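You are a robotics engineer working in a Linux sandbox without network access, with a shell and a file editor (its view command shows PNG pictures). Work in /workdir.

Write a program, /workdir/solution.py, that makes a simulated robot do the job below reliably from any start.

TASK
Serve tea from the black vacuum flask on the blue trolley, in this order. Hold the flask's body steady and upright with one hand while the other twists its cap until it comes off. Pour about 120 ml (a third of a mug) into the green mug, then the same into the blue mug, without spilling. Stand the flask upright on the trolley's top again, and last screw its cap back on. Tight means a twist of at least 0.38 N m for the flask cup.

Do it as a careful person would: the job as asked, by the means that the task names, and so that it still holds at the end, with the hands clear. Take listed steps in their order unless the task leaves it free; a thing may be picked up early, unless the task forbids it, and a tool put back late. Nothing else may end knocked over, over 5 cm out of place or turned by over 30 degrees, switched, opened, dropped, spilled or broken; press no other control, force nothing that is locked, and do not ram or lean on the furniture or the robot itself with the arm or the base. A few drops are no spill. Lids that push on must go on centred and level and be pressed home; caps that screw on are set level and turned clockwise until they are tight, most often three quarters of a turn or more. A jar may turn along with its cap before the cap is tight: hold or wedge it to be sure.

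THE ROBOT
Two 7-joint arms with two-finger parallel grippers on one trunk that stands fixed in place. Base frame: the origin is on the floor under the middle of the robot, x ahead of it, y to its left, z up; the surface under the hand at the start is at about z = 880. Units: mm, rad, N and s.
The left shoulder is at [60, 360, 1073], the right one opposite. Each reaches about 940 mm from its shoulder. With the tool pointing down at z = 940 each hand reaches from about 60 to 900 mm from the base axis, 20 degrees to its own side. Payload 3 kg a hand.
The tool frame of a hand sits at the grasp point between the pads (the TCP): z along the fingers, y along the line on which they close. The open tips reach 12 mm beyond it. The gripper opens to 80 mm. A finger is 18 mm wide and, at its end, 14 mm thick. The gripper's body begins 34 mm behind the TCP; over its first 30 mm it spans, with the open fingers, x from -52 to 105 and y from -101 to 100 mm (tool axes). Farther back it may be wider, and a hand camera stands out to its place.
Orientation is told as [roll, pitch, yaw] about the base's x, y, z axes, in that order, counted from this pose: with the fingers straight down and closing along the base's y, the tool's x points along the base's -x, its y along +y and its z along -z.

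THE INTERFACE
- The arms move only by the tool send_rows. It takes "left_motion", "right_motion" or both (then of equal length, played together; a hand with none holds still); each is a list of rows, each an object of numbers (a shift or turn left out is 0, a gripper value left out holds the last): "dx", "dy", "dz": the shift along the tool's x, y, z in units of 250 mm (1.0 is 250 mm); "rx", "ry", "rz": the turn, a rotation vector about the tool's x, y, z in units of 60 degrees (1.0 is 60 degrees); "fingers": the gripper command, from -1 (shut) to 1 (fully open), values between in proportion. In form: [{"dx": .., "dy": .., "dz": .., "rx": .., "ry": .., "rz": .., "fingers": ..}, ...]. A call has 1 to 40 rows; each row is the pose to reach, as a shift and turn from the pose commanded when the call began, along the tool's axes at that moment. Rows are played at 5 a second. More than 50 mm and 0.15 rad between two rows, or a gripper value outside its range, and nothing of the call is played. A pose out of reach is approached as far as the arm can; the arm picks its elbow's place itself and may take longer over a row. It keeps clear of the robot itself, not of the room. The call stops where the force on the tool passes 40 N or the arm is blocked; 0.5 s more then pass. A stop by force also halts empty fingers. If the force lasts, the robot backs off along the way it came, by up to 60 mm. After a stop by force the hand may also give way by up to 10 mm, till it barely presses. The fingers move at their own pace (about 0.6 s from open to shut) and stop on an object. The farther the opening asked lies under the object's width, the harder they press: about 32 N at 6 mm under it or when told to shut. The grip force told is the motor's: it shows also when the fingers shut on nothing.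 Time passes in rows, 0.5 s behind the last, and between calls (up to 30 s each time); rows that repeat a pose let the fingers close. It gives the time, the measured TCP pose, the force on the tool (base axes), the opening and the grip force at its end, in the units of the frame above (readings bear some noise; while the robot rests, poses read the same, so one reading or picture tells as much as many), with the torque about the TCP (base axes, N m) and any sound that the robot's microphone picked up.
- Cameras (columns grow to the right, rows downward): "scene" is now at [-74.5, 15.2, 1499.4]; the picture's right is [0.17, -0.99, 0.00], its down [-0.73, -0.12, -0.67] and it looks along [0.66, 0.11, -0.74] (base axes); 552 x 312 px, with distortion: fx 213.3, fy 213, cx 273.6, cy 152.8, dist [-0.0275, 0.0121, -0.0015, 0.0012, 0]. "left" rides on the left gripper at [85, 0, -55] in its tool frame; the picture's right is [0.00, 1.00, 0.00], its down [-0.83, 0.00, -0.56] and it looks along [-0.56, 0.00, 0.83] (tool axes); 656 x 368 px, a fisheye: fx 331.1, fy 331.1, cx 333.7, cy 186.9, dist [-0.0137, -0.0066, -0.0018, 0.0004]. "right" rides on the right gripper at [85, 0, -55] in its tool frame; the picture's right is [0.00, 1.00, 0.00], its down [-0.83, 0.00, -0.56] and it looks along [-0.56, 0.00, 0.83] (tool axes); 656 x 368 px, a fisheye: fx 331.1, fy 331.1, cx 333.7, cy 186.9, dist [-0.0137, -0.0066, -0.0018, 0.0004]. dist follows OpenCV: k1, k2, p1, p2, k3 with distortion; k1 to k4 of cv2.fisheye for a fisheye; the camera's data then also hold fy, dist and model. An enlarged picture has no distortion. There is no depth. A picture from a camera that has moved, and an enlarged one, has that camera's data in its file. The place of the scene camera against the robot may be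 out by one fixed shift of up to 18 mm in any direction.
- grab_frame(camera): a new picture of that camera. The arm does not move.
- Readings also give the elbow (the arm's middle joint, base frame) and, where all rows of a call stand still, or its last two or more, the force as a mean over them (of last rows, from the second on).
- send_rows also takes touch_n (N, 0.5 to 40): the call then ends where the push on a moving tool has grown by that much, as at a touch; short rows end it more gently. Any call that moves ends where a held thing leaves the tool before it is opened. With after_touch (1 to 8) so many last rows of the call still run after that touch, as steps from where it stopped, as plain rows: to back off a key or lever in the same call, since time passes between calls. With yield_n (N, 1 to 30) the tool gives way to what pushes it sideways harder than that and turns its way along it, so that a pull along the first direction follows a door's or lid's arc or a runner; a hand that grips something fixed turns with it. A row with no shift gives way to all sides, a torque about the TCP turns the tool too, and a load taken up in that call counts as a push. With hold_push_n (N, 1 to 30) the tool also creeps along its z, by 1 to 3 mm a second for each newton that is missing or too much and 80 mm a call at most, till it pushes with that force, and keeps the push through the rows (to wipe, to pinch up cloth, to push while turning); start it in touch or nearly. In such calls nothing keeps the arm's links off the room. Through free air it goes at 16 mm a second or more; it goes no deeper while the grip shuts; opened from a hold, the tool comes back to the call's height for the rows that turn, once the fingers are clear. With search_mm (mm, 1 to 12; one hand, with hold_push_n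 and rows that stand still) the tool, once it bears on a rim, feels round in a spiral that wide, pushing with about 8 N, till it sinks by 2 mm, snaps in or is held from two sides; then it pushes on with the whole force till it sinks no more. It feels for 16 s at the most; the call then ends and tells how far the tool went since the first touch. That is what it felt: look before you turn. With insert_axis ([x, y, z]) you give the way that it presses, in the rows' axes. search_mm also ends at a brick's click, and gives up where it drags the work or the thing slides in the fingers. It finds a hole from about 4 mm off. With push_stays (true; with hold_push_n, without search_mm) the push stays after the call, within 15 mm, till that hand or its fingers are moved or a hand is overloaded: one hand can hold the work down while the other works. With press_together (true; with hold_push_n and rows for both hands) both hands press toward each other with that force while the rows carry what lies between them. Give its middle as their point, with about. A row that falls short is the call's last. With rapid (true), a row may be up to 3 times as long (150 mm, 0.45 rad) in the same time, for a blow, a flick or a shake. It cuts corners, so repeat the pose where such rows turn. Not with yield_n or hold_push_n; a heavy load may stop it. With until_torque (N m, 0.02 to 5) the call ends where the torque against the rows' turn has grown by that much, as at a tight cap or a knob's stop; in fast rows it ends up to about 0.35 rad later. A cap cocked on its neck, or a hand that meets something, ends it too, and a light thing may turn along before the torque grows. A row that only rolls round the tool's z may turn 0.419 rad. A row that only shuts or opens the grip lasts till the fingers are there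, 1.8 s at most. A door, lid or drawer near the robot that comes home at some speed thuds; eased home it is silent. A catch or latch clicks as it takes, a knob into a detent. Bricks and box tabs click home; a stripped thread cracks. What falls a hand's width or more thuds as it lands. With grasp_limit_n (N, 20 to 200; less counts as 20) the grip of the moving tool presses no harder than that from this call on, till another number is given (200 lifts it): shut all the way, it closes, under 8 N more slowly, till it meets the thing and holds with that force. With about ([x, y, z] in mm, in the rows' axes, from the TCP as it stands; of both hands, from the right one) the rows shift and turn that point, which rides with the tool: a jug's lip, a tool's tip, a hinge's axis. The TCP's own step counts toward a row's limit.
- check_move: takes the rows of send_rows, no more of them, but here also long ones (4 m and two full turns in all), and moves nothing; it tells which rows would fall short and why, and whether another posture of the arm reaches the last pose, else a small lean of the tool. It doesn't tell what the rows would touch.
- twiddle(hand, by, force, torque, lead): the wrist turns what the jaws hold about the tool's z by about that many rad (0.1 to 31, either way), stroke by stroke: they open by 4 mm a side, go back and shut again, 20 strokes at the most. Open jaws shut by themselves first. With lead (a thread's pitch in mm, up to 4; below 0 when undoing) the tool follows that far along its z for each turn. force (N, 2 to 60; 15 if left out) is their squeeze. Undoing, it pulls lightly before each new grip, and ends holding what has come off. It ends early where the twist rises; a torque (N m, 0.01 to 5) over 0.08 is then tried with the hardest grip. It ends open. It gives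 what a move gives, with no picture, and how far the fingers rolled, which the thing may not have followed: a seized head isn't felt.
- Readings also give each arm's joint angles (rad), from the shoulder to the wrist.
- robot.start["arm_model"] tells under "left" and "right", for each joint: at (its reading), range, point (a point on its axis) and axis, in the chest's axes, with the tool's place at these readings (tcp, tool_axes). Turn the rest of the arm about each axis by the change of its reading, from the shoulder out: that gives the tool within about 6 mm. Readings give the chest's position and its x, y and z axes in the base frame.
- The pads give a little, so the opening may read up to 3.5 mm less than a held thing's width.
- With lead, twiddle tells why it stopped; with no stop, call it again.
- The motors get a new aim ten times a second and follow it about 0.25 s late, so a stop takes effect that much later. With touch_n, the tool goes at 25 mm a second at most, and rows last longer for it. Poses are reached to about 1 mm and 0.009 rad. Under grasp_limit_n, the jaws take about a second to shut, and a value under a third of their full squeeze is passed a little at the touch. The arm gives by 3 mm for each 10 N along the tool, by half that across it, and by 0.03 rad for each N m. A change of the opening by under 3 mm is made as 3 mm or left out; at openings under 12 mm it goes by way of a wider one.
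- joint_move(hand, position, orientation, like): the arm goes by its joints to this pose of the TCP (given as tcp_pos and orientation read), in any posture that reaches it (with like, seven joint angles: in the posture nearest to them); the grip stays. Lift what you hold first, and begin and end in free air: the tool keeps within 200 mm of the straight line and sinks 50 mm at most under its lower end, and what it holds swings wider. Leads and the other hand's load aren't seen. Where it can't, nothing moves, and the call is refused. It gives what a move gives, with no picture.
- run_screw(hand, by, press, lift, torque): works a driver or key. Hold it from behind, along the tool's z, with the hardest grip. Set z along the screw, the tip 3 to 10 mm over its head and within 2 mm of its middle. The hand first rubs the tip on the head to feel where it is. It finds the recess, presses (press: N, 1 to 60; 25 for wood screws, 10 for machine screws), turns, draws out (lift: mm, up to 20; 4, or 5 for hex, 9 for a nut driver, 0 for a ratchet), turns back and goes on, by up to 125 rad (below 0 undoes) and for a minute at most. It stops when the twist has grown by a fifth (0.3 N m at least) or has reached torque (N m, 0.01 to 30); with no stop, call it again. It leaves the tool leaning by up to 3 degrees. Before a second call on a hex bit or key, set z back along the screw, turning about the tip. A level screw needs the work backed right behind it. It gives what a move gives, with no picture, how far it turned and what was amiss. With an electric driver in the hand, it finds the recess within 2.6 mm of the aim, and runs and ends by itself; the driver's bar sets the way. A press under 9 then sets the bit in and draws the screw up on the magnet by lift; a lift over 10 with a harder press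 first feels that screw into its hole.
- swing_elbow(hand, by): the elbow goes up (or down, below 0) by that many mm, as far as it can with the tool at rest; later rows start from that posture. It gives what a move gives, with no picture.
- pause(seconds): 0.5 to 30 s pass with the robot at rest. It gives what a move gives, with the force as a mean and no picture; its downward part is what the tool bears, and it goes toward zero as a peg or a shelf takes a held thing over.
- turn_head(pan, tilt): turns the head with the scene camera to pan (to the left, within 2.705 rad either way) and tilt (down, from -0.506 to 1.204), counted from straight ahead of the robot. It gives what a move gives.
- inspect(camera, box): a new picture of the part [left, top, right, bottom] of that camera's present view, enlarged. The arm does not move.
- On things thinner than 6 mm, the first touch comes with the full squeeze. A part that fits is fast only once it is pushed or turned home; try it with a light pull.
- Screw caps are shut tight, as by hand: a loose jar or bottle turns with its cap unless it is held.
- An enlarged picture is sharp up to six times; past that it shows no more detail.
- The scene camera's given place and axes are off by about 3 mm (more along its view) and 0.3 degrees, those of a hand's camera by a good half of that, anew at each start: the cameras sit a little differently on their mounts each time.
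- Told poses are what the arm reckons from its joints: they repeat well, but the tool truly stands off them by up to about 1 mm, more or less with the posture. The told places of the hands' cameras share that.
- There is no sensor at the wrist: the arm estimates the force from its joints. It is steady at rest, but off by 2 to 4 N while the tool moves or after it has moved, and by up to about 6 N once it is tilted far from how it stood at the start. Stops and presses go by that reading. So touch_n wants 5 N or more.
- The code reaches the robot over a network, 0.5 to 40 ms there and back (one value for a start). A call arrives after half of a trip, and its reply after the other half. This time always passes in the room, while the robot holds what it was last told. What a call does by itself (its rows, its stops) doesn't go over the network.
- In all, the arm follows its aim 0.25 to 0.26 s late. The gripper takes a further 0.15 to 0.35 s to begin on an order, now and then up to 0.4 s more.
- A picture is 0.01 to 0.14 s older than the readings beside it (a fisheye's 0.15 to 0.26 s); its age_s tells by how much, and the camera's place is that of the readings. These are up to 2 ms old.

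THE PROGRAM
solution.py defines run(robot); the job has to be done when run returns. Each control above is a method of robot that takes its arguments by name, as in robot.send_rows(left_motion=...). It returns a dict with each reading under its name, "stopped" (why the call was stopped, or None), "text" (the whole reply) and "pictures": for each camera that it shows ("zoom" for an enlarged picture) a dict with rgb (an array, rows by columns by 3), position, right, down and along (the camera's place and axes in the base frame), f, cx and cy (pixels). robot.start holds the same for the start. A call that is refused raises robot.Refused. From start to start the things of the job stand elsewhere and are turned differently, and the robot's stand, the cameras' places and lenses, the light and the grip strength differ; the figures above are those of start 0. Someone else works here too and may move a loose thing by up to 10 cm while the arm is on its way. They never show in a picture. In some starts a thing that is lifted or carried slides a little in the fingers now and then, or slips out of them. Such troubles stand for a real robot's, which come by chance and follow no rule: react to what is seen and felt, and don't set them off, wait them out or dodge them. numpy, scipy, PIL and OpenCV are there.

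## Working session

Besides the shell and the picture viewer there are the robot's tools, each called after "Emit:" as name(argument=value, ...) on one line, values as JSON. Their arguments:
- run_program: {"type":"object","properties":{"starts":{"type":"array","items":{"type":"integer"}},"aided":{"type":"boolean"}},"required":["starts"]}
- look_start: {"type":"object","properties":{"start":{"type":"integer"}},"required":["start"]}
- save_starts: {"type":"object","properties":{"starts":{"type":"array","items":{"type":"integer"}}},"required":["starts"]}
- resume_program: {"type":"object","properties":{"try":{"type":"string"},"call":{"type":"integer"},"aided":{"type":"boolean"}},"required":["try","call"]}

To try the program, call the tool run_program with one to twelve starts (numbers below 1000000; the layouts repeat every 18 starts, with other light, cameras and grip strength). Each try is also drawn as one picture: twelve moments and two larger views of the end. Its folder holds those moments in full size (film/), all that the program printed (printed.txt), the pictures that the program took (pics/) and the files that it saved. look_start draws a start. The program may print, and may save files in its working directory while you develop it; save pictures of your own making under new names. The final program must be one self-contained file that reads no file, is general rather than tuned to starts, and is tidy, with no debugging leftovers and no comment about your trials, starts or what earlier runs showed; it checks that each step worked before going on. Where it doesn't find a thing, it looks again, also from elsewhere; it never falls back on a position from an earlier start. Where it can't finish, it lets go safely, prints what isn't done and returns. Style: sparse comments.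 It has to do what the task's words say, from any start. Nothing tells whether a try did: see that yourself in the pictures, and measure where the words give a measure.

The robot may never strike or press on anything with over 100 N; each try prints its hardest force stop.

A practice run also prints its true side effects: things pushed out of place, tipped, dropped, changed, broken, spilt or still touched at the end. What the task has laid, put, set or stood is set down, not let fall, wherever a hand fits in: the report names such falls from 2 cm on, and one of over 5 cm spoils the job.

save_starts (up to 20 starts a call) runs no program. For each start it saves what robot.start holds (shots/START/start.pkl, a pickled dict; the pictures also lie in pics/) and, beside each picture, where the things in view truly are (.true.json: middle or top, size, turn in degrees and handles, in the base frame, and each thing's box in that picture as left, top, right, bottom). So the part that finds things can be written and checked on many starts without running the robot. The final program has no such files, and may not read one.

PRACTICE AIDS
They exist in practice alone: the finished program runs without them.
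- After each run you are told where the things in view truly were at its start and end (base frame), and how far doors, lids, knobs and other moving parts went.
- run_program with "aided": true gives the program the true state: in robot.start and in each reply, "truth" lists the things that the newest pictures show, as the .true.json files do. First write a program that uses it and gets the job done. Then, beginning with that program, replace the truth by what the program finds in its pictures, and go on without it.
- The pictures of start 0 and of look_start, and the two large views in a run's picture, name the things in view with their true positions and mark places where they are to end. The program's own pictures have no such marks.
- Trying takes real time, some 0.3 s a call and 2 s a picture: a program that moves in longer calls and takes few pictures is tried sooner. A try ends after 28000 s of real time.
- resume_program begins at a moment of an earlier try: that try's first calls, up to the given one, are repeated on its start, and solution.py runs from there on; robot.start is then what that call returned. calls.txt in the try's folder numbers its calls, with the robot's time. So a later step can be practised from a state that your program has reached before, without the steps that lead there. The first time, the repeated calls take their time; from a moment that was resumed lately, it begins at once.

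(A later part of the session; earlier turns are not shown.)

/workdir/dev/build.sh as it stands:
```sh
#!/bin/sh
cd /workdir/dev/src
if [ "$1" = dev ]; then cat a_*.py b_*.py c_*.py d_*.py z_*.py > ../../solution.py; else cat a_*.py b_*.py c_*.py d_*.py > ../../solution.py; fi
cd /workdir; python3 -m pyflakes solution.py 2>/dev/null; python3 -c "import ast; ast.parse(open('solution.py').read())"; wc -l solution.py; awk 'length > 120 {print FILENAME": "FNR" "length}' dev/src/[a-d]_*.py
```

```bash
cd /workdir; cat dev/src/d_job.py | sed -n 1,420p
```

```text
# The robot

class Unfinished(Exception):
    pass


def as_row(base, pose):
    shift, turn = base[1].T @ (pose[0] - base[0]) / 250, rotvec(base[1].T @ pose[1]) / np.radians(60)
    return dict(zip(("dx", "dy", "dz", "rx", "ry", "rz"), map(float, (*shift, *turn))))


class Body:
    def __init__(self, robot):
        self.robot, self.now, self.mounts = robot, robot.start, {}
        self.arms = {hand: Arm(robot.start, hand) for hand in ("left", "right")}
        for hand in self.arms:
            self.calibrated(hand, robot.start["pictures"][hand])

    def call(self, name, **args):
        reply = getattr(self.robot, name)(**args)
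        if "left_tcp_pos" in reply:
            self.now = reply
        return reply

    def read(self, hand, key):
        return np.array(self.now[f"{hand}_{key}"], float)

    def joints(self, hand):
        return self.read(hand, "joint angles")

    def pose(self, hand):
        turn = Rotation.from_euler("xyz", self.read(hand, "orientation"))
        return self.read(hand, "tcp_pos"), turn.as_matrix() @ HOME_AXES

    def holds(self, hand):
        return 60 < self.read(hand, "opening") < 77

    def calibrated(self, camera, picture):
        pic = {**picture, **{k: np.array(picture[k], float) for k in ("position", "right", "down", "along")}}
        if camera in self.arms:
            tool, opening = self.pose(camera), self.read(camera, "opening")
            if self.mounts.get(camera) is None and opening > 78:
                self.mounts[camera] = mount_shift({**pic, "position": placed(CAMERA, tool)}, tool, opening)
            if self.mounts.get(camera) is not None:
                pic["position"] = placed(CAMERA + self.mounts[camera], tool)
        return pic

    def grab(self, camera):
        return self.calibrated(camera, self.call("grab_frame", camera=camera)["pictures"][camera])

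    def look(self, camera):
        self.call("pause", seconds=0.5)
        return self.grab(camera)

    def zoom(self, camera, box):
        return self.calibrated(camera, self.call("inspect", camera=camera, box=box)["pictures"]["zoom"])

    def send(self, hand, rows, **args):
        stopped = self.call("send_rows", **{f"{hand}_motion": rows}, **args)["stopped"]
        if stopped and "left the tool" in stopped:
            self.call("pause", seconds=1)
        return stopped

    def play(self, hand, poses, **args):
        """Moves through the poses; returns why it was stopped, or None."""
        poses = steps(self.pose(hand), poses[0], 45, 0.13) + poses[1:]
        for k in range(0, len(poses), 40):
            base = self.pose(hand)
            stopped = self.send(hand, [as_row(base, p) for p in poses[k:k + 40]], **args)
            if stopped:
                return stopped
        return None

    def go(self, hand, pose, mm=40.0, rad=0.12, within=4.0):
        for _ in range(3):
            stopped = self.play(hand, steps(self.pose(hand), pose, mm, rad))
            if stopped or close(self.pose(hand), pose, within, within / 100 + 0.003):
                break
        if not close(self.pose(hand), pose, max(within, 4), max(within, 4) / 100):
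            raise Unfinished(f"the {hand} hand was held up ({stopped or 'out of reach'})")

    def feel(self, hand, pose, newtons):
        """Moves slowly to the pose; True where it touches something on the way."""
        for _ in range(2):
            touched = bool(self.play(hand, steps(self.pose(hand), pose, 4, 0.04), touch_n=newtons))
            if touched or apart(self.pose(hand)[0], pose[0]) < 3:
                break
        return touched

    def grip(self, hand, shut):
        self.send(hand, [{"fingers": -1 if shut else 1}] * 2)

    def roll(self, wrist, step=0.38, rise=0.0, **args):
        """Turns the left hand about its own axis until its last joint reads the given angle."""
        turn = (self.joints("left")[6] - wrist) / np.radians(60)
        n = int(np.clip(np.ceil(abs(turn) * np.radians(60) / step), 1, 40))
        return self.send("left", [{"rz": turn * k / n, "dz": -rise / 250 * k / n} for k in range(1, n + 1)], **args)


# The job

class TeaService(Body):
    def __init__(self, robot):
        super().__init__(robot)
        self.trolley = self.lookout = self.home = None
        self.hold, self.steepest, self.levels = Hold(), 0.0, []
        self.flask_lifted = self.in_corner = self.cap_loose = False

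    def flask(self):
        return self.hold.flask(self.pose("right"))

    def tilt(self):
        return float(np.degrees(np.arccos(self.flask()[1][2, 2])))

    def right_side(self):
        """The right arm and the flask as obstacles to the left arm."""
        return self.hold.balls(self.arms["right"], self.joints("right"))

    def planner(self, hand):
        return self.arms[hand], self.joints(hand), self.trolley

    def cap_way_from(self, start):
        return partial(cap_way, self.trolley, self.flask()[0][:2], start)

    def cap_in_reach(self, xy, _=None):
        seat, arm = cap_pose(self.trolley, xy), self.arms["left"]
        return arm.margin(arm.trace(self.joints("left"), [raised(seat, 100), raised(seat, 50), seat])) > 0.3

    def suits_flask(self, xy, obstacles):
        """Whether the left hand can work the cap, and fetch it, with the flask stood at a place."""
        cap, way = self.trolley.things.get("cap"), partial(cap_way, self.trolley, xy, None)
        return self.cap_in_reach(xy) and (cap is None or leaves_room(self.trolley, cap, obstacles)
                                          and plan_cap_grip(*self.planner("left"), cap, way, obstacles, 4) is not None)

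    def park_left(self):
        self.go("left", self.lookout, within=60)

    def left_view(self, xy, distances, obstacles, dislike, tried):
        """A view of a place on the top for the left camera, if possible from a side not tried yet; or None."""
        def cost(bearing, eye):
            return dislike(bearing, eye) + 3 * sum(abs(bearing - b) < 0.5 for b in tried)
        return plan_view(*self.planner("left"), self.pose("left"), xy, distances, obstacles, cost)

    def look_from(self, view, tried):
        if view:
            tried.append(view[0])
            self.play("left", steps(self.pose("left"), view[1], 40, 0.12))
        return self.look("left")

    def look_round(self, xy, tried):
        """A picture of a place on the top, past the right arm."""
        target, obstacles = self.trolley.point(xy, 60)[None], self.right_side()

        def hidden(_, eye):
            return max(0.0, 45 - sight_gap(eye, target, obstacles)[0]) / 20
        return self.look_from(self.left_view(xy, [450, 510], obstacles, hidden, tried), tried)

    def view_of_pour(self, pour, path, tried=()):
        def off_side(bearing, _):
            aside = abs(wrapped(bearing - pour.bearing - np.pi))
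            return 0.6 * abs(aside - 0.7) + 2 * (aside > 1.8)
        obstacles = np.vstack([self.hold.balls(self.arms["right"], q) for q in path[6:]])
        return self.left_view(pour.mug, [360, 420, 480], obstacles, off_side, tried)

    # Finding things

    def find_trolley(self):
        for pan in (0.0, 0.5, -0.5):
            self.call("turn_head", pan=pan, tilt=0.72)
            found = trolley_in(self.look("scene"), 600 * heading(pan) + ROUGH_TOP * UP, 600)
            if found:
                break
        else:
            raise Unfinished("the trolley is not in sight")
        trolley = self.trolley = Trolley(*found)
        self.lookout = view_pose(trolley.point(trolley.centre - [45, 0], 40), -np.pi / 2, 540, 1.08, 0.47)
        self.go("right", (trolley.point(trolley.centre - [80, 320], 450), self.pose("right")[1]), within=30)
        self.park_left()
        pic = self.look("left")
        trolley.centre, trolley.turn = trolley_in(pic, trolley.point(trolley.centre), 400) or found
        rims = [fit_rim(self.zoom("left", box_round(pic, rim, 65)), rim) for rim in self.note_mugs(pic).values()]
        heights = [rim[2] - RIM_H for rim, share in rims if share > 0.7]
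        trolley.top = np.mean(heights or [trolley.top])

    def last_seen(self, name):
        return self.trolley.things.get(name, self.trolley.centre)

    def note_mugs(self, pic):
        seen = mugs_in(pic, self.trolley.point(self.trolley.centre, RIM_H), 310)
        seen = {colour: rim for colour, rim in seen.items() if self.trolley.overhang(rim[:2]) < 15}
        self.trolley.things.update({colour: rim[:2] for colour, rim in seen.items()})
        return seen

    def in_sight(self, pic, places):
        """At which of the places on the top a cap would show, past the mugs, the flask and the right arm."""
        trolley = self.trolley
        middles = np.c_[places, np.full(len(places), trolley.top + CAP_R)]
        balls = np.vstack([self.right_side(), *(np.r_[trolley.point(trolley.things[c], 45), 48] for c in COLOURS)])
        return (sight_gap(pic["position"], middles, balls) > 0) & inside(pic, project(pic, middles))

    def cap_seen_at(self, pic, guess):
        seen = cap_in(self.zoom("left", box_round(pic, guess, 90)), guess, self.trolley.top)
        if seen is None or not self.in_sight(pic, [seen[0][:2]]).all():
            return False
        self.trolley.things["cap"], self.trolley.cap_axis = seen[0][:2], seen[1]
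        return True

    def note_cap(self, pic):
        """Looks closely at the cap's last place and, where that is empty, at the likeliest others; True if seen."""
        trolley = self.trolley
        if "cap" in trolley.things:
            if not self.in_sight(pic, [trolley.things["cap"]]).all():
                return False
            if self.cap_seen_at(pic, trolley.point(trolley.things["cap"], CAP_R)):
                return True
        places = trolley.places(trolley.centre, 5, 10)
        guesses = cap_guesses(pic, places[self.in_sight(pic, places)], trolley.top)
        return any(self.cap_seen_at(pic, guess) for guess in guesses)

    def note_things(self):
        pic = self.look("left")
        seen = set(self.note_mugs(pic))
        return seen | {"cap"} if self.cap_loose and not self.holds("left") and self.note_cap(pic) else seen

    def moved_since(self, before):
        return any(apart(xy, before.get(name, np.inf)) > 10 for name, xy in self.trolley.things.items())

    def find_things(self):
        """Looks over the top from the lookout, and from elsewhere for a mug that is not seen; returns what is seen."""
        seen, tried = self.note_things(), {colour: [] for colour in COLOURS}
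        for colour in COLOURS * 3:
            if colour not in seen:
                seen |= set(self.note_mugs(self.look_round(self.last_seen(colour), tried[colour])))
        if any(tried.values()):
            self.park_left()
        if not all(colour in self.trolley.things for colour in COLOURS):
            raise Unfinished("a mug is not in sight")
        return seen

    def find_cap(self):
        """Looks for the cap from the lookout, then from elsewhere; True where it is seen."""
        self.leave_top()
        self.park_left()
        seen, tried = "cap" in self.note_things(), []
        for near in (self.last_seen("cap"), self.trolley.centre) * 2:
            if not seen:
                seen = self.note_cap(self.look_round(near, tried))
                self.park_left()
        return seen

    def find_flask(self, by_hand, tried):
        trolley = self.trolley
        if by_hand:
            pic = self.look_round(trolley.centre, tried)
            self.park_left()
        else:
            pic = self.zoom("scene", box_round(self.look("scene"), trolley.point(trolley.centre, 80), 380))
        places = trolley.places(trolley.centre, 4, -15)
        return flask_from_above(pic, np.c_[places, np.full(len(places), trolley.top)])

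    # Taking, carrying and standing the flask

    def take_flask(self):
        foot, tried = None, []
        for attempt in range(8):
            if foot is None:
                foot = self.find_flask(attempt % 2, tried)
            if foot is not None:
                foot = self.reach_for_flask(foot)
            if self.holds("right"):
                self.home = self.flask()[0][:2]
                return
        raise Unfinished("the flask was not found or could not be gripped")

    def reach_for_flask(self, foot):
        """Tries to grip the flask from the side; returns where it was last seen, or None."""
        trolley, arm, things = self.trolley, self.arms["right"], dict(self.trolley.things)
        plan = plan_grasp(arm, trolley, foot[:2])
        if plan is None:
            return None
        azimuth, standoff = plan
        tool = Hold().tool(upright(foot[:2], trolley.top, azimuth))
        room, entry = min(10, hand_gap(trolley, tool, standoff) - 5), backed(tool, standoff)
        posture = arm.trace(SIDE_POSTURE, [entry, raised(entry, 150), raised(entry, 290)])
        self.call("joint_move", hand="right", position=list(raised(entry, 290)[0]),
                  orientation=[0, -np.pi / 2, azimuth], like=list(SIDE_POSTURE if posture is None else posture[-1]))
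        self.go("right", raised(entry, 150), mm=30)
        self.note_things()
        if not self.moved_since(things):
            self.go("right", entry, mm=25)
            for distance, leeway in ((75, 45), (9, 15)):
                expected, foot = foot, flask_ahead(self.look("right"), foot, 140)
                if foot is None or apart(foot, expected) > leeway:
                    break
                tool = Hold().tool(upright(foot[:2], trolley.top, azimuth))
                if hand_gap(trolley, tool, standoff) < room:
                    break
                self.go("right", backed(tool, max(distance, 55)), mm=25, within=1.0)
            else:
                if not self.feel("right", backed(tool, 9), 9) and self.close_on_flask():
                    return foot
                self.grip("right", False)
                self.go("right", backed(tool, 55), mm=10)
            self.go("right", entry, mm=25)
        self.go("right", raised(entry, 290))
        return foot

    def close_on_flask(self):
        """Centres the open right hand on the standing flask and grips it."""
        pic, tool = self.look("right"), self.pose("right")
        seen = flask_in_hand(pic, tool, 3.0)
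        if seen is None:
            return False
        point, axis = seen
        self.hold = Hold()
        standing = upright(placed(point - 48 * axis, tool)[:2], self.trolley.top, bearing_of(tool[1][:, 2]))
        self.go("right", self.hold.tool(standing), mm=5, rad=0.04, within=0.8)
        self.grip("right", True)
        return self.holds("right")

    def check_hold(self):
        """Notes how the flask sits in the fingers; False where that is not seen."""
        seen = flask_in_hand(self.grab("right"), self.pose("right"), 0.7)
        if not self.holds("right"):
            raise Unfinished("the flask has left the hand")
        if seen:
            depth, lean = seen[0][2], np.arcsin(seen[1][2])
            if abs(depth - self.hold.depth) > 1.5 or abs(lean - self.hold.lean) > 0.03:
                self.hold = Hold(self.hold.height, depth, lean)
        return seen is not None

    def move_flask(self, poses):
        return self.play("right", [self.hold.tool(f) for f in poses])

    def carry(self, poses):
        """Moves the flask a little at a time. Where it sinks, it is stood, gripped anew and False is returned."""
        self.flask_lifted = True
        loads = [-self.read("right", "wrist_force")[2]]
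        for k in range(0, len(poses), 2):
            self.check_hold()
            stopped = self.move_flask(poses[k:k + 2])
            loads.append(-self.read("right", "wrist_force")[2])
            if stopped or loads[-1] < max(loads[-4:]) - 6.5:
                self.hold = self.hold.slid(np.clip(self.flask()[0][2] - self.trolley.top, 0, CLEARANCE))
                self.stand_nearby()
                return False
        if not close(self.flask(), poses[-1], 12, 0.08):
            raise Unfinished("the right arm could not follow its path")
        return True

    def way_to_stand(self, near, *tests):
        """A place for the flask that passes the first of the tests that any place passes, and the way there."""
        self.check_hold()
        for suits in tests:
            spot = plan_stand(*self.planner("right"), self.hold, self.flask(), near, suits)
            if spot:
                return spot, flask_way(self.trolley, self.hold, self.flask(), raised(spot, CLEARANCE))
        raise Unfinished("there is no free place for the flask")

    def put_down(self, spot):
        """Lowers the flask until the top bears it, lets it settle and grips it again."""
        self.check_hold()
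        self.go("right", self.hold.tool(raised(spot, CLEARANCE)), mm=6, rad=0.04, within=1.5)
        p, R = self.pose("right")
        lowest, before = (self.trolley.point(p[:2], GRIP_H - 7), R), np.inf
        while before - self.pose("right")[0][2] > 3:
            before = self.pose("right")[0][2]
            if not self.feel("right", lowest, 6) and before == p[2]:
                raise Unfinished("the flask did not meet the top")
        self.flask_lifted = False
        self.grip("right", False)
        if not self.close_on_flask():
            raise Unfinished("the flask could not be gripped again")

    def stand_nearby(self):
        spot, way = self.way_to_stand(self.flask()[0][:2], lambda *_: True)
        self.move_flask(way)
        self.put_down(spot)

    def stand_flask(self):
        """Stands the flask near its old place, where the left hand can work the cap."""
        for _ in range(6):
            self.find_things()
            things = dict(self.trolley.things)
            spot, way = self.way_to_stand(self.home, self.suits_flask, self.cap_in_reach)
            if self.carry(way):
                self.note_things()
                if not self.moved_since(things):
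                    return self.put_down(spot)
        raise Unfinished("the flask could not be carried to a free place")

    def make_room(self):
        """Stands the flask in the near right corner, out of the left hand's way; False where that is done already."""
        if self.in_corner:
            return False
        self.in_corner = True
        self.leave_top()
        self.park_left()
        self.home = placed(np.r_[55 - MAT_HALF, 0], upright(self.trolley.centre, 0, self.trolley.turn))[:2]
        self.stand_flask()
        return True

    # The cap

    def over_cap(self, seat, height):
        """The left hand's pose at a height over the cap's seat, turned as it is now."""
        return seat[0] + height * UP, down_axes(bearing_of(self.pose("left")[1][:, 0]))

    def grip_on_neck(self, seat, height):
        """Opens the fingers, brings them round the cap on the neck and shuts them; True where the cap is there."""
        if self.read("left", "opening") < 78:
            self.grip("left", False)
        if self.feel("left", self.over_cap(seat, height), 10):
            self.send("left", [{"dz": -6 / 250}])
        self.grip("left", True)
        return self.holds("left")

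    def carry_cap(self, way):
```

```bash
cd /workdir; cat dev/src/d_job.py | sed -n 420,810p
```

```text
    def carry_cap(self, way):
        """Moves the cap along a way; False where it has slipped out."""
        self.trolley.things.pop("cap", None)
        self.play("left", through([self.pose("left"), *way], 20, 0.12))
        if self.holds("left") and not close(self.pose("left"), way[-1], 10, 0.1):
            raise Unfinished("the left hand was held up")
        return self.holds("left")

    def cap_has_slid(self, by_sight=True):
        """Whether the fingers have closed in on the cap's rounded crown, or it is seen to hang low."""
        return self.read("left", "opening") < 68.5 or by_sight and cap_hangs_low(self.grab("left"), self.pose("left"))

    def lift_cap(self, rest, height):
        """Lifts the gripped cap off its rest. Where it slides in the fingers it is put back and False is returned."""
        self.play("left", steps(self.pose("left"), self.over_cap(rest, height), 8, 0.05))
        low = self.cap_has_slid()
        if low and self.holds("left"):
            self.feel("left", self.over_cap(rest, 0), 6)
        return self.holds("left") and not low

    def open_flask(self):
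        self.find_trolley()
        self.find_things()
        self.take_flask()
        if not self.cap_in_reach(self.home):
            self.stand_flask()
        place = self.place_for_cap() or self.make_room() and self.place_for_cap()
        seat = cap_pose(self.trolley, self.flask()[0][:2])
        self.go("left", raised(seat, OVER_NECK))
        self.go("left", raised(seat, 48), within=1.5)
        if self.feel("left", seat, 10):
            raise Unfinished("the fingers do not pass the cap")
        self.twist_off(seat)
        for _ in range(3):
            if place and self.holds("left"):
                self.lower_cap(place, None)
            if self.holds("left") or self.find_cap() or not self.cap_from_neck():
                break
        self.park_left()

    def twist_off(self, seat):
        """Unscrews the cap, with open fingers round it to begin with, and lifts it clear of the neck."""
        for stroke in range(8):
            self.roll(WRIST_CLOCKWISE)
            if not self.grip_on_neck(seat, 3 if stroke else 0):
                raise Unfinished("the cap is not between the fingers")
            self.roll(WRIST_CLOCKWISE + 0.3, step=0.05)
            self.roll(WRIST_ANTICLOCKWISE, step=0.3, rise=2.4, until_torque=0.5)
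            if not self.holds("right"):
                raise Unfinished("the flask has left the hand")
            before = self.pose("left")[0][2]
            self.send("left", [{"dz": -2.5 / 250}, {"dz": -5 / 250}])
            if self.pose("left")[0][2] - before > 3:
                return self.lift_off_neck(seat)
            self.send("left", [{"dz": 5 / 250}])
            self.grip("left", False)
        raise Unfinished("the cap does not come off")

    def lift_off_neck(self, seat):
        """Lifts the loose cap; where it slips it is taken again, unless it has fallen off the flask."""
        self.cap_loose = True
        for _ in range(4):
            if self.lift_cap(seat, OVER_NECK):
                break
            if not self.grip_on_neck(seat, 4):
                self.grip("left", False)
                self.go("left", self.over_cap(seat, OVER_NECK), mm=15)
                break
        else:
            self.cap_loose = False
            raise Unfinished("the cap keeps slipping")
        self.roll(WRIST_MIDDLE)

    def cap_from_neck(self):
        """Feels whether the cap has dropped back onto the neck, and if so lifts it off."""
        seat = cap_pose(self.trolley, self.flask()[0][:2])
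        self.go("left", raised(seat, OVER_NECK))
        self.lift_off_neck(seat)
        return self.holds("left")

    def place_for_cap(self):
        swept = swept_in_serving(*self.planner("right"), self.hold, self.flask(), self.view_of_pour)
        place = plan_cap_place(*self.planner("left"), self.flask()[0][:2], self.cap_way_from(None),
                               self.right_side(), swept)
        return place and cap_grip(self.trolley, *place)

    def lower_cap(self, place, start):
        """Carries the cap to a place on the top and opens the fingers; False where it has slipped out on the way."""
        there = self.carry_cap(self.cap_way_from(start)(place))
        if there:
            self.feel("left", raised(place, -6), 6)
            self.trolley.things["cap"] = place[0][:2]
        self.grip("left", False)
        return there

    def leave_top(self):
        """Opens the left hand and lifts it over the flask's height."""
        if self.read("left", "opening") < 78:
            self.grip("left", False)
        p, R = self.pose("left")
        if p[2] < self.trolley.top + 280:
            self.go("left", (np.r_[p[:2], max(p[2] + 45, self.trolley.top + 150)], R), mm=12, within=40)
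            self.go("left", aloft(self.trolley, (p, R)), within=40)

    def azimuth_for_cap(self):
        xy, axis = self.trolley.things["cap"], self.trolley.cap_axis
        azimuths = wrapped(bearing_of(axis) + np.array([0, np.pi])) if lies(axis) else WRIST_AZIMUTHS
        way = self.cap_way_from(None) if axis[2] > 0.5 else lambda _: []
        plan = partial(plan_cap_grip, *self.planner("left"), xy, way, self.right_side(), 0, azimuths)
        for_tipping = plan(SLANTS) if lies(axis) else None
        return plan() if for_tipping is None else for_tipping

    def hover_over_cap(self, must_see):
        """Looks at the cap from close above until it is as expected; returns the azimuth for its grip, or None."""
        trolley = self.trolley
        for _ in range(3):
            xy, axis, azimuth = trolley.things["cap"], trolley.cap_axis, self.azimuth_for_cap()
            if azimuth is None:
                break
            grip = cap_grip(trolley, xy, azimuth)
            self.leave_top()
            self.go("left", aloft(trolley, grip))
            self.go("left", raised(grip, 115), mm=30)
            if not self.cap_seen_at(self.look("left"), trolley.point(xy, CAP_R)) and must_see:
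                break
            if apart(trolley.things["cap"], xy) < 12 and abs(axis @ trolley.cap_axis) > 0.95:
                return bearing_of(trolley.cap_axis * (trolley.cap_axis @ heading(azimuth))) if lies(axis) else azimuth
        return None

    def pick_cap(self, must_see):
        """Grips the cap where it stands or lies; returns the grip, or None."""
        azimuth = self.hover_over_cap(must_see)
        if azimuth is None:
            return None
        grip = cap_grip(self.trolley, self.trolley.things["cap"], azimuth, lies(self.trolley.cap_axis))
        self.go("left", raised(grip, 48), mm=20, within=1.5)
        if self.feel("left", grip, 10):
            return None
        self.grip("left", True)
        return grip if self.holds("left") else None

    def tip_cap(self, grip):
        """Gives the fallen cap a quarter turn: at a free place it is taken aslant, leant over and let go."""
        trolley, axis = self.trolley, self.trolley.cap_axis
        place = plan_cap_place(*self.planner("left"), grip[0][:2], self.cap_way_from(grip), self.right_side(),
                               slants=SLANTS)
        if place is None:
            return False
        slants = SLANTS if axis @ grip[1][:, 0] > 0 else SLANTS[::-1]
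        rest, take, leave = (cap_grip(trolley, *place, lies(axis), slant) for slant in (0, *slants))
        if self.lower_cap(rest, grip):
            self.go("left", backed(rest, 12), mm=8)
            self.go("left", backed(take, 12), mm=8, rad=0.08)
            self.feel("left", take, 8)
            self.grip("left", True)
            over = trolley.point(place[0], 85)
            if self.carry_cap([(over, take[1]), (over, leave[1])]):
                self.feel("left", (over - 35 * UP, leave[1]), 6)
            self.grip("left", False)
            self.go("left", backed(self.pose("left"), 45), mm=10)
            self.go("left", raised(rest, 115), mm=20)
        return True

    def bring_cap(self, grip, by_sight):
        """Carries the cap to over the neck in stretches; where it slides, it is put back and False is returned."""
        way = through([grip, *self.cap_way_from(None)(grip)[::-1]], 19, 0.12)
        for k in range(0, len(way), 6):
            if not self.carry_cap(way[k:k + 6]):
                return False
            if self.cap_has_slid(by_sight):
                p, R = self.pose("left")
                self.lower_cap(grip, (np.r_[p[:2], grip[0][2]], R))
                return False
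        return True

    def fetch_cap(self):
        """Brings the cap from the top to over the flask's neck; one that has fallen over is first set right."""
        for attempt in range(10):
            seen = self.find_cap()
            if not seen and self.cap_from_neck():
                return
            in_reach = seen and self.azimuth_for_cap() is not None
            grip = in_reach and self.pick_cap(attempt < 2)
            if grip and self.trolley.cap_axis[2] > 0.5:
                if self.bring_cap(grip, attempt < 5):
                    return
            elif (not in_reach or grip and not self.tip_cap(grip)) and not self.make_room():
                break
        raise Unfinished("the cap was not found or could not be gripped")

    def seat_cap(self, seat, aside):
        """Lowers the held cap over the neck, feeling round where it bears on the lip; True where it sits level."""
        def held_over(height):
            return self.holds("left") and self.pose("left")[0][2] > seat[0][2] + height
        aim, lip = (seat[0] + aside, seat[1]), FLASK_H - CAPPED_H + CAP_H - 8
        if not self.carry_cap([self.over_cap(aim, OVER_NECK)]):
            return False
        self.roll(WRIST_ANTICLOCKWISE)
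        self.play("left", [self.over_cap(aim, OVER_NECK - 2)])
        self.feel("left", self.over_cap(aim, -8), 12)
        if held_over(lip):
            self.send("left", [{}] * 5, hold_push_n=8, search_mm=7)
        # A cap that has slid in the fingers keeps the hand high; only a fresh grip tells how deep it sits.
        if not held_over(lip) and self.grip_on_neck(seat, 4) and not held_over(16):
            return True
        self.lift_off_neck(seat)
        return False

    def twist(self):
        return (self.read("left", "wrist_torque")[2] - self.read("right", "wrist_torque")[2]) / 2

    def twist_on(self, seat):
        """Turns the seated cap clockwise until it is tight; False where it binds too early to be on its thread."""
        turned, slack = 0.0, self.twist()
        for _ in range(10):
            before, hardest = self.joints("left")[6], 0.0
            if self.roll(WRIST_CLOCKWISE, step=0.105, hold_push_n=5, until_torque=0.3):
                for _ in range(15):
                    self.send("left", [{"rz": 0.04}] * 2)
                    hardest = max(hardest, self.twist() - slack)
                    if hardest > 0.58:
                        break
            turned += before - self.joints("left")[6]
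            if hardest > (0.58 if turned < 2 * np.pi else 0.46):
                print(f"Cap: turned {np.degrees(turned):.0f} degrees, up to {hardest:.2f} N m")
                return turned > 1.5 * np.pi
            self.grip("left", False)
            self.roll(WRIST_ANTICLOCKWISE)
            slack = self.twist()
            if not self.grip_on_neck(seat, 1):
                break
        raise Unfinished("the cap does not get tight")

    def close_flask(self):
        for aside in [np.zeros(3), *circle(0, 4, full_turn(3))] * 2:
            if not self.holds("left"):
                self.fetch_cap()
            seat = cap_pose(self.trolley, self.flask()[0][:2])
            if self.seat_cap(seat, aside):
                self.cap_loose = False
                if self.twist_on(seat):
                    return
                self.grip("left", False)
                self.twist_off(seat)
        raise Unfinished("the cap does not go on level")

    # Pouring

    def fill(self, colour):
        tried, self.levels = [], [0.0]
        for _ in range(8):
            if colour not in self.find_things():
                raise Unfinished("the mug is not in sight")
            self.check_hold()
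            if self.hold.depth > GRIP_DEPTH + 2.5:
                self.stand_nearby()
            things = dict(self.trolley.things)
            plan = plan_pour(*self.planner("right"), self.hold, self.flask(), things[colour], self.view_of_pour)
            if plan is None:
                raise Unfinished("the mug is out of reach")
            pour, path = plan
            if not self.carry(flask_way(self.trolley, self.hold, self.flask(), pour.at(0))):
                continue
            self.note_things()
            if self.moved_since(things) or not self.carry(pour.between(0, FIRST_TILT, 3.6)):
                continue
            pic, amount = self.look_from(self.view_of_pour(pour, path, tried), tried), None
            if colour in self.note_mugs(pic) and not self.moved_since(things):
                amount = self.pour_portion(pour, pic, self.trolley.things[colour])
            self.park_left()
            self.carry(pour.between(FIRST_TILT, 0, 3.6))
            if amount is not None:
                print(f"The {colour} mug: {amount:.0f} ml")
                if abs(amount - PORTION) > 25:
                    raise Unfinished("the amount is not right")
                return
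        raise Unfinished("the flask could not be brought over the mug, or the tea not be seen")

    def aim_lip(self, pour, rim, pic):
        """The pour set right for how the flask now sits in the hand."""
        slide = flask_slide(pic, self.flask()) if self.check_hold() else None
        if slide is not None and abs(slide) > 6:
            self.hold = self.hold.slid(-0.6 * slide)
        return Pour(self.trolley, self.hold, rim[:2], pour.bearing, pour.hand_side)

    def level(self, pic, rim):
        """What is in the mug, or None; a reading far under the two before it is taken as not seen."""
        seen = tea_in(pic, rim, self.flask())
        if seen is None or seen < min(self.levels[-2:]) - 20:
            return None
        self.levels.append(seen)
        return seen

    def pour_portion(self, pour, pic, mug):
        """Pours from the first tilt and back to it; returns what is in the mug, or None where it was lost from view."""
        box = box_round(pic, self.trolley.point(mug, 75), 85)
        pic = self.zoom("left", box)
        rim, share = fit_rim(pic, self.trolley.point(mug, RIM_H))
        amount = self.level(pic, rim) if share > 0.6 else None
        for _ in range(3):
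            if amount is None or amount > ENOUGH or self.steepest == LAST_TILT:
                break
            pour = self.let_run(pour, rim, box, amount)
            self.move_flask(pour.between(self.tilt(), max(FIRST_TILT, self.tilt() - 12), 4))
            self.call("pause", seconds=1)
            self.check_hold()
            amount = self.level(self.zoom("left", box), rim)
        self.move_flask(pour.between(self.tilt(), FIRST_TILT, 3))
        return self.levels[-1] if self.levels[-1] > ENOUGH else amount

    def let_run(self, pour, rim, box, amount):
        """Tilts on until the mug has nearly its portion; returns the pour as last aimed."""
        tilt, then, step, running = self.tilt(), self.now["t"] - 1, 0.0, False
        while tilt < LAST_TILT:
            pic = self.zoom("left", box)
            seen = self.level(pic, rim)
            if seen is None:
                break
            rate = max(0.0, seen - amount) / max(0.3, self.now["t"] - then)
            amount, then, running = max(amount, seen), self.now["t"], running or rate > 0
            if amount + 0.35 * rate > PORTION - 12:
                break
            if rate < 3:
                before = self.tilt()
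                pour = self.aim_lip(pour, rim, pic)
                tilt += self.tilt() - before
            dry_step = float(np.clip((max(74, self.steepest - 4) - tilt) / 2, 1, 4))
            step = stream_step(amount, rate, step) if running else dry_step
            tilt = min(LAST_TILT, tilt + step)
            self.steepest = max(self.steepest, tilt)
            if self.move_flask([pour.at(tilt)]):
                break
        return pour

    # The end

    def clear_left(self):
        if self.cap_loose and self.holds("left"):
            place = self.place_for_cap()
            if place is None:
                raise Unfinished("there is no free place for the cap")
            self.go("left", (np.r_[self.pose("left")[0][:2], self.trolley.top + 305], self.pose("left")[1]), mm=15)
            self.lower_cap(place, None)
        if self.lookout:
            self.leave_top()
            self.park_left()

    def clear_right(self):
        if self.flask_lifted and self.holds("right"):
            self.stand_nearby()
        if self.holds("right"):
            foot = self.flask()[0]
            self.grip("right", False)
            self.go("right", backed(self.pose("right"), 85), mm=8)
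            pic = self.look("right")
            self.go("right", raised(backed(self.pose("right"), 70), 150), mm=25, within=80)
            if not self.cap_loose and flask_ahead(pic, foot, 40) is None:
                raise Unfinished("the flask is not seen standing with its cap on")


def stream_step(amount, rate, last_step):
    """Degrees to tilt further to keep up a thin stream; near the end each step is given time to show."""
    if amount > PORTION - 35 and last_step > 0.25:
        return 0.0
    wanted = np.clip((PORTION - amount) / 4, 6, 14)
    return float(np.clip((wanted - rate) / 16 + wanted / 30, 0, 1))


def run(robot):
    job = TeaService(robot)
    left_undone = ["take the cap off", *(f"pour into the {colour} mug" for colour in COLOURS), "stand the flask",
                   "screw the cap on", "take the right hand away", "take the left hand away"]

    def done(step, action, *args):
        try:
            action(*args)
        except (Unfinished, robot.Refused, np.linalg.LinAlgError) as why:
            print(f"Could not {step}: {why}")
            return False
        left_undone.remove(step)
        return True

    if done("take the cap off", job.open_flask):
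        for colour in COLOURS:
            if not done(f"pour into the {colour} mug", job.fill, colour) and job.levels[-1] < ENOUGH:
                break
        if done("stand the flask", job.stand_flask):
            done("screw the cap on", job.close_flask)
    done("take the left hand away", job.clear_left)
    done("take the right hand away", job.clear_right)
    print("Not done: " + "; ".join(left_undone) if left_undone else "Tea is served.")
```

```bash
cd /workdir; sed -n 40,90p runs/043_start11/dev.txt | cut -c1-260; grep -c MOVED runs/043_*/dev.txt
```

```text
   #51 t=66.5 cap_hangs_low = False
      check [0, 0] False 70.8
   #51 t=66.5 lift_cap = True
#52 t=68.6 > lower_cap
      #55 send_rows t=84.8 STOP stopped in row 12 (left hand): the force on the tool changed by as much as was asked; the commanded pose now lies on the
   #56 t=86.1 lower_cap = True
#56 t=86.1 > find_cap
   #61 t=95.3 mugs_in = {blue: [566.74 162.09 964.5 ], green: [441.01  61.16 964.5 ]}
   #62 t=95.3 cap_in = ([697.82 105.03 916.8 ], [0. 0. 1.])
      guess [697.22 104.43 921.3 ] [] scores [0.68 0.52 0.42 0.47 0.38 0.45]
   #62 t=95.3 find_cap = True
#63 t=97.5 > fetch_cap
#63 t=97.5 > find_cap
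   #66 t=99.2 mugs_in = {blue: [566.64 162.07 964.5 ], green: [440.9   60.78 964.5 ]}
   #67 t=99.2 cap_in = ([698.42 104.43 916.8 ], [0. 0. 1.])
      guess [697.82 105.03 921.3 ] [] scores [0.65 0.49 0.39 0.45 0.37 0.44]
   #67 t=99.2 find_cap = True
#67 t=99.2 > azimuth_for_cap
   #67 t=99.2 azimuth_for_cap = -0.26
#67 t=99.2 > pick_cap
#67 t=99.2 > azimuth_for_cap
   #67 t=99.2 azimuth_for_cap = -0.26
   #72 t=107.5 cap_in = ([697.82 103.83 916.8 ], [0. 0. 1.])
      guess [698.42 104.43 921.3 ] [] scores [0.58 0.44 0.37 0.43 0.4  0.4 ]
      #73 t=110.3 MOVED enamel mug1 [582. 163. 923.] -> [586.  87. 923.] yaw 16.0 tilt 0; L [697.7, 103.2, 970.0] R [340.3, -180.7, 1005.5]
      #75 t=115.0 HELD flask cup [0.48 0.31 7.4 ] tilt 0 at [698. 104. 915.] open 72.4 force 39.1
   #75 t=115.0 pick_cap = ([697.82 103.83 922.3 ], ..)
      #78 t=119.7 HELD flask cup [ 0.32  0.15 40.1 ] tilt 0 at [698. 104. 915.] open 66.4 force 38.8
#78 t=119.7 > bring_cap
      check [1, 1] True 66.4
#79 t=121.5 > lower_cap
      #81 send_rows t=124.1 STOP stopped in row 4 (left hand): the force on the tool changed by as much as was asked; the commanded pose now lies on the 
   #82 t=125.4 lower_cap = True
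   #82 t=125.4 bring_cap = False
#82 t=125.4 > find_cap
   #87 t=133.6 mugs_in = {green: [440.88  60.94 964.5 ], blue: [570.    86.91 964.5 ]}
   #88 t=133.6 cap_in = ([697.02 105.23 916.8 ], [0. 0. 1.])
      guess [697.82 103.83 921.3 ] [] scores [0.59 0.47 0.4  0.42 0.35 0.44]
   #88 t=133.6 find_cap = True
#88 t=133.6 > azimuth_for_cap
   #88 t=133.6 azimuth_for_cap = 0.52
#88 t=133.6 > pick_cap
#88 t=133.6 > azimuth_for_cap
   #88 t=133.6 azimuth_for_cap = 0.52
   #93 t=140.4 cap_in = ([697.82 103.43 916.8 ], [0. 0. 1.])
      guess [697.02 105.23 921.3 ] [] scores [0.61 0.49 0.41 0.43 0.48 0.42]
      #96 t=147.7 HELD flask cup [-0.31  0.73  8.2 ] tilt 0 at [698. 103. 914.] open 72.0 force 39.6
   #96 t=147.7 pick_cap = ([697.82 103.43 922.3 ], ..)
#96 t=147.7 > bring_cap
   #98 t=149.4 cap_hangs_low = False
      check [2, 1] False 72.0
runs/043_start0/dev.txt:7
runs/043_start1/dev.txt:0
runs/043_start11/dev.txt:1
runs/043_start12/dev.txt:0
runs/043_start130/dev.txt:0
runs/043_start15/dev.txt:1
runs/043_start17/dev.txt:0
runs/043_start3/dev.txt:1
runs/043_start5/dev.txt:0
runs/043_start6/dev.txt:0
runs/043_start7/dev.txt:14
runs/043_start8/dev.txt:0
```

```bash
cd /workdir; grep MOVED runs/043_*/dev.txt | cut -c1-220; cat dev/src/z_spy.py
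```

```text
runs/043_start0/dev.txt:      #36 t=48.8 MOVED flask cup [ 475.  -66. 1102.] -> [ 475.  -66. 1117.] yaw -3.0 tilt 0; L [603.6, 159.3, 1342.8] R [474.0, -71.6, 1021.9]
runs/043_start0/dev.txt:      #38 t=50.0 MOVED flask cup [ 475.  -66. 1117.] -> [ 468.  -86. 1120.] yaw -3.0 tilt 0; L [603.5, 159.5, 1342.8] R [467.1, -91.9, 1024.6]
runs/043_start0/dev.txt:      #40 t=51.1 MOVED flask cup [ 468.  -86. 1120.] -> [ 460. -106. 1119.] yaw -3.0 tilt 0; L [603.5, 159.5, 1342.7] R [459.8, -111.4, 1023.5]
runs/043_start0/dev.txt:      #42 t=52.3 MOVED flask cup [ 460. -106. 1119.] -> [ 452. -127. 1120.] yaw -3.0 tilt 0; L [603.5, 159.5, 1342.8] R [452.2, -132.3, 1024.3]
runs/043_start0/dev.txt:      #44 t=53.4 MOVED flask cup [ 452. -127. 1120.] -> [ 445. -148. 1120.] yaw -3.0 tilt 0; L [603.5, 159.4, 1342.9] R [444.6, -153.5, 1024.1]
runs/043_start0/dev.txt:      #46 t=54.5 MOVED flask cup [ 445. -148. 1120.] -> [ 439. -168. 1120.] yaw -3.0 tilt 0; L [603.5, 159.4, 1342.9] R [438.3, -173.4, 1024.4]
runs/043_start0/dev.txt:      #53 t=59.5 MOVED flask cup [ 439. -168. 1120.] -> [ 438. -168. 1102.] yaw -3.0 tilt 0; L [603.4, 159.2, 1342.9] R [438.0, -174.1, 1006.4]
runs/043_start11/dev.txt:      #73 t=110.3 MOVED enamel mug1 [582. 163. 923.] -> [586.  87. 923.] yaw 16.0 tilt 0; L [697.7, 103.2, 970.0] R [340.3, -180.7, 1005.5]
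runs/043_start15/dev.txt:      #77 t=111.4 MOVED flask cup [429. 111. 977.] -> [430. 111. 914.] yaw -122.0 tilt 0; L [431.8, 110.9, 1008.3] R [467.1, -107.5, 1003.5]
runs/043_start3/dev.txt:      #48 t=63.2 MOVED flask cup [ 480. -142. 1112.] -> [ 480. -142. 1106.] yaw -30.0 tilt 0; L [479.9, -142.0, 1173.9] R [480.1, -147.3, 1004.0]
runs/043_start7/dev.txt:      #37 t=41.3 MOVED flask cup [ 623.  -39. 1102.] -> [ 624.  -40. 1119.] yaw -144.0 tilt 0; L [552.1, 156.4, 1343.2] R [624.1, -45.7, 1020.9]
runs/043_start7/dev.txt:      #39 t=42.5 MOVED flask cup [ 624.  -40. 1119.] -> [ 603.  -49. 1118.] yaw -144.0 tilt 0; L [552.3, 156.5, 1343.1] R [602.4, -54.8, 1021.0]
runs/043_start7/dev.txt:      #41 t=43.7 MOVED flask cup [ 603.  -49. 1118.] -> [ 584.  -60. 1120.] yaw -144.0 tilt 0; L [552.3, 156.4, 1343.1] R [583.5, -66.4, 1022.1]
runs/043_start7/dev.txt:      #43 t=44.8 MOVED flask cup [ 584.  -60. 1120.] -> [ 563.  -71. 1119.] yaw -144.0 tilt 0; L [552.3, 156.4, 1343.0] R [562.6, -77.0, 1022.1]
runs/043_start7/dev.txt:      #45 t=46.0 MOVED flask cup [ 563.  -71. 1119.] -> [ 542.  -83. 1118.] yaw -144.0 tilt 0; L [552.3, 156.4, 1343.1] R [542.1, -88.6, 1020.9]
runs/043_start7/dev.txt:      #47 t=47.1 MOVED flask cup [ 542.  -83. 1118.] -> [ 523.  -92. 1119.] yaw -144.0 tilt 0; L [552.3, 156.5, 1343.1] R [522.6, -98.5, 1021.8]
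runs/043_start7/dev.txt:      #49 t=48.3 MOVED flask cup [ 523.  -92. 1119.] -> [ 502. -105. 1119.] yaw -144.0 tilt 0; L [552.2, 156.5, 1343.1] R [501.4, -110.7, 1021.5]
runs/043_start7/dev.txt:      #51 t=49.4 MOVED flask cup [ 502. -105. 1119.] -> [ 482. -115. 1120.] yaw -144.0 tilt 0; L [552.4, 156.5, 1342.6] R [481.5, -121.3, 1022.3]
runs/043_start7/dev.txt:      #53 t=50.5 MOVED flask cup [ 482. -115. 1120.] -> [ 461. -125. 1119.] yaw -144.0 tilt 0; L [552.2, 156.5, 1342.8] R [461.1, -131.2, 1021.6]
runs/043_start7/dev.txt:      #55 t=51.6 MOVED flask cup [ 461. -125. 1119.] -> [ 441. -138. 1119.] yaw -144.0 tilt 0; L [552.4, 156.5, 1342.8] R [440.8, -143.8, 1021.1]
runs/043_start7/dev.txt:      #57 t=52.7 MOVED flask cup [ 441. -138. 1119.] -> [ 420. -147. 1120.] yaw -144.0 tilt 0; L [552.3, 156.6, 1342.9] R [420.2, -153.4, 1022.3]
runs/043_start7/dev.txt:      #59 t=53.9 MOVED flask cup [ 420. -147. 1120.] -> [ 401. -159. 1119.] yaw -144.0 tilt 0; L [552.2, 156.6, 1342.9] R [400.4, -165.4, 1021.6]
runs/043_start7/dev.txt:      #61 t=55.0 MOVED flask cup [ 401. -159. 1119.] -> [ 390. -164. 1119.] yaw -144.0 tilt 0; L [552.1, 156.6, 1342.9] R [389.7, -170.2, 1020.9]
runs/043_start7/dev.txt:      #66 t=59.0 MOVED flask cup [ 390. -164. 1119.] -> [ 390. -165. 1102.] yaw -144.0 tilt 0; L [552.1, 156.4, 1342.9] R [389.6, -170.7, 1004.1]


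# ---- development wrapper
import pickle as _pickle, traceback as _tb
np.set_printoptions(precision=2, suppress=True, linewidth=200)
_out = open('dev.txt', 'w')
def _say(*a): print(*a, file=_out); _out.flush()
class Spy:
    def __init__(self, robot):
        self.r = robot; self.start = robot.start; self.Refused = robot.Refused
        self.n = 0; self.last = {}; self.rel = {}; self.log = []; self.t = 0
        self.note('start', robot.start, {})
    def __getattr__(self, name):
        def f(**a):
            r = getattr(self.r, name)(**a); self.n += 1
            self.note(name, r, a)
            return r
        return f
    def note(self, name, r, a):
        if r.get('stopped'): _say(f'      #{self.n} {name} t={r.get("t")} STOP', r['stopped'][:120])
        for l in r['text'].split('\n'):
            if not l.startswith(('left','right','chest','head','t:','stopped','truth','hardest','stops so')) and l.strip() and name not in ('grab_frame', 'inspect', 'start'): _say(f'      #{self.n} TEXT', l[:200])
        if 'left_tcp_pos' not in r: return
        self.t = r['t']
        self.log.append({k: v for k, v in r.items() if k not in ('pictures', 'text', 'arm_model')} | {'n': self.n, 'call': name, 'args': a})
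        T = r.get('truth') or []
        ms = [t for t in T if t['name'] == 'enamel mug']
        for t in T:
            if 'centre' not in t: continue
            key = t['name']
            if key == 'enamel mug':
                if len(ms) != 2: continue
                key += str(ms.index(t))
            c = np.array(t['centre'])
            hand = {'vacuum flask': 'right', 'flask cup': 'left'}.get(key)
            if hand and r[hand + '_gripper_force'] > 5 and 55 < r[hand + '_opening'] < 76:
                R = Rotation.from_euler('xyz', r[hand + '_orientation']).as_matrix() @ HOME_AXES; rel = R.T @ (c - r[hand + '_tcp_pos'])
                if key not in self.rel or np.linalg.norm(rel - self.rel[key]) > 2.5:
                    _say(f'      #{self.n} t={r["t"]} HELD {key} {rel} tilt {t.get("tilt")} at {c} open {r[hand + "_opening"]} force {r[hand + "_gripper_force"]}'); self.rel[key] = rel
                self.last[key] = c
            else:
                self.rel.pop(key, None)
                if key not in self.last or np.linalg.norm(c - self.last[key]) > 4:
                    _say(f'      #{self.n} t={r["t"]} {"MOVED" if key in self.last else "AT"} {key} {self.last.get(key)} -> {c} yaw {t.get("yaw")} tilt {t.get("tilt")}; L {r["left_tcp_pos"]} R {r["right_tcp_pos"]}'); self.last[key] = c
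_spy = [None]
def _fmt(v):
    if isinstance(v, (float, np.floating)): return f'{v:.2f}'
    if isinstance(v, (tuple, list)): return '(' + ', '.join(map(_fmt, v[:4])) + ')'
    if isinstance(v, dict): return '{' + ', '.join(f'{k}: {_fmt(x)}' for k, x in v.items()) + '}'
    if isinstance(v, Pour): return f'Pour{np.degrees([v.bearing, v.hand_side])}'
    if isinstance(v, np.ndarray) and v.ndim > 1: return '..'
    return str(v)
def _wrap(f, name, enter=False):
    def g(*a, **k):
        if enter: _say(f'#{_spy[0].n} t={_spy[0].t} > {name}')
        try: r = f(*a, **k)
        except Exception as e:
            if enter: _say(f'#{_spy[0].n} ! {name} {e!r}')
            raise
        if name == 'flask_slide' and (r is None or abs(r) <= 6): return r
        if not enter or r is not None: _say(f'   #{_spy[0].n} t={_spy[0].t} {name} = {_fmt(r)}')
        return r
    return g
for _n in ('mount_shift', 'trolley_in', 'mugs_in', 'flask_from_above', 'flask_ahead', 'flask_slide', 'cap_hangs_low', 'plan_grasp', 'plan_stand', 'plan_pour', 'plan_view', 'cap_in', 'plan_cap_place'):
    globals()[_n] = _wrap(globals()[_n], _n)
_ci = cap_in; _fc = fit_cap; _fits = []
def fit_cap(*a):
    r = _fc(*a); _fits.append(r[0]); return r
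def cap_in(pic, guess, top):
    g = _fits[-1:]; _fits.clear(); r = _ci(pic, guess, top); _say('      guess', guess, np.array(g), 'scores', np.array(_fits[1::2])); _fits.clear(); return r
_fh = flask_in_hand; _fl = [None]
def flask_in_hand(pic, tool, play):
    r = _fh(pic, tool, play); v = None if r is None else np.r_[r[0], 60*r[1]]
    if v is None or _fl[0] is None or np.abs(v - _fl[0]).max() > 1.5: _say(f'   #{_spy[0].n} t={_spy[0].t} flask_in_hand = {_fmt(r)}'); _fl[0] = v
    return r
_ts = stream_step
def stream_step(amount, rate, last):
    s = _ts(amount, rate, last); R = Rotation.from_euler('xyz', _spy[0].log[-1]['right_orientation']).as_matrix() @ HOME_AXES
    _say(f'   #{_spy[0].n} t={_spy[0].t} tilt {np.degrees(np.arccos(-R[2, 0])):.1f} ml {amount:.0f} rate {rate:.0f} step {s:.2f}'); return s
for _n in ('find_trolley', 'take_flask', 'reach_for_flask', 'close_on_flask', 'carry', 'put_down', 'stand_nearby', 'stand_flask', 'twist_off', 'seat_cap', 'twist_on', 'fill', 'pour_portion', 'let_run', 'clear_left', 'clear_right', 'lower_cap', 'fetch_cap', 'find_cap', 'pick_cap', 'tip_cap', 'azimuth_for_cap', 'make_room', 'lift_off_neck', 'cap_from_neck', 'lift_cap', 'bring_cap', 'grip_on_neck'):
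    setattr(TeaService, _n, _wrap(getattr(TeaService, _n), _n, True))
_fm = TeaService.take_flask
def _take(self):
    _say('top', self.trolley.top); return _fm(self)
TeaService.take_flask = _take
_run = run
def run(robot):
    _spy[0] = spy = Spy(robot)
    try: _run(spy)
    except Exception:
        _say(_tb.format_exc()); raise
    finally: _pickle.dump(spy.log, open('log.pkl', 'wb'))
```

```bash
cd /workdir; sed -n 90,140p runs/043_start11/dev.txt | cut -c1-260; cat dev/e20.py
```

```text
      check [2, 1] False 72.0
   #100 t=151.2 cap_hangs_low = False
      check [2, 2] False 72.0
   #102 t=153.0 cap_hangs_low = False
      check [2, 3] False 72.0
   #104 t=154.7 cap_hangs_low = False
      check [2, 4] False 72.0
   #106 t=156.5 cap_hangs_low = False
      check [2, 5] False 72.0
#106 t=156.5 > lower_cap
      #108 send_rows t=168.7 STOP stopped in row 31 (left hand): the force on the tool changed by as much as was asked; the commanded pose now lies on the
   #109 t=169.8 lower_cap = True
   #109 t=169.8 bring_cap = False
#109 t=169.8 > find_cap
   #114 t=177.2 mugs_in = {blue: [569.92  86.86 964.5 ], green: [440.78  60.71 964.5 ]}
   #115 t=177.2 cap_in = ([697.82 102.83 916.8 ], [0. 0. 1.])
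      guess [697.82 103.43 921.3 ] [] scores [0.62 0.46 0.36 0.43 0.31 0.43]
   #115 t=177.2 find_cap = True
#115 t=177.2 > azimuth_for_cap
   #115 t=177.2 azimuth_for_cap = 0.52
#115 t=177.2 > pick_cap
#115 t=177.2 > azimuth_for_cap
   #115 t=177.2 azimuth_for_cap = 0.52
   #120 t=183.7 cap_in = ([698.02 102.83 916.8 ], [0. 0. 1.])
      guess [697.82 102.83 921.3 ] [] scores [0.63 0.45 0.4  0.44 0.43 0.4 ]
      #123 t=191.2 HELD flask cup [0.59 0.55 7.1 ] tilt 0 at [698. 102. 915.] open 72.0 force 39.1
   #123 t=191.2 pick_cap = ([698.02 102.83 922.3 ], ..)
#123 t=191.2 > bring_cap
   #125 t=192.9 cap_hangs_low = False
      check [3, 1] False 72.0
   #127 t=194.7 cap_hangs_low = False
      check [3, 2] False 72.0
   #129 t=196.4 cap_hangs_low = False
      check [3, 3] False 72.0
   #131 t=198.2 cap_hangs_low = False
      check [3, 4] False 72.0
   #133 t=199.9 cap_hangs_low = False
      check [3, 5] False 72.0
   #135 t=201.7 cap_hangs_low = False
      check [3, 6] False 72.0
   #137 t=203.4 cap_hangs_low = False
      check [3, 7] False 72.0
   #139 t=205.2 cap_hangs_low = False
      check [3, 8] False 72.0
   #141 t=207.0 cap_hangs_low = False
      check [3, 9] False 72.0
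   #143 t=207.9 cap_hangs_low = False
      check [3, 10] False 72.0
   #143 t=207.9 bring_cap = True
#143 t=207.9 > seat_cap
      #147 send_rows t=217.1 STOP stopped in row 25 (left hand): the force on the tool changed by as much as was asked; the commanded pose now lies on the


def run(robot):
    """Imitates slides on the way back: a grip that is too high, and a slide reported at the k-th check."""
    mode = int(round(sum(robot.start["left_tcp_pos"]) * 10)) % 4
    slide, off, kth = [(22, 4, 2), (31, -4, 3), (26, 6, 4), (33, 0, 5)][mode]
    print('slide', slide, 'off', off, 'check', kth)
    job = TeaService(robot)
    real, check, n = job.bring_cap, job.cap_has_slid, [0, 0]
    def cap_has_slid(*a):
        r = check(*a)
        if a: n[1] += 1
        _say('      check', n, r, job.read("left", "opening"))
        return r or bool(a) and n[0] == 2 and n[1] == kth
    def bring_cap(grip, by_sight):
        n[0] += 1; n[1] = 0
        if n[0] == 1:
            job.grip("left", False)
            job.go("left", (grip[0] + slide * UP + off * grip[1][:, 0], grip[1]), mm=8, within=1.0)
            job.grip("left", True)
        return real(grip, by_sight)
    job.bring_cap, job.cap_has_slid = bring_cap, cap_has_slid
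    for action in (job.open_flask, job.close_flask, job.clear_left, job.clear_right):
        try:
            action()
        except Unfinished as why:
            print(action.__name__, 'Unfinished', why)
```

```bash
cd /workdir; sh dev/build.sh; cp solution.py dev/final_v8.py; rm -rf dev/src_v8; cp -r dev/src dev/src_v8; md5sum solution.py; grep -n "open(\|pickle\|truth" solution.py
```

```text
1625 solution.py
62d33186154f1e2b931dfb1109d7438f  solution.py
```

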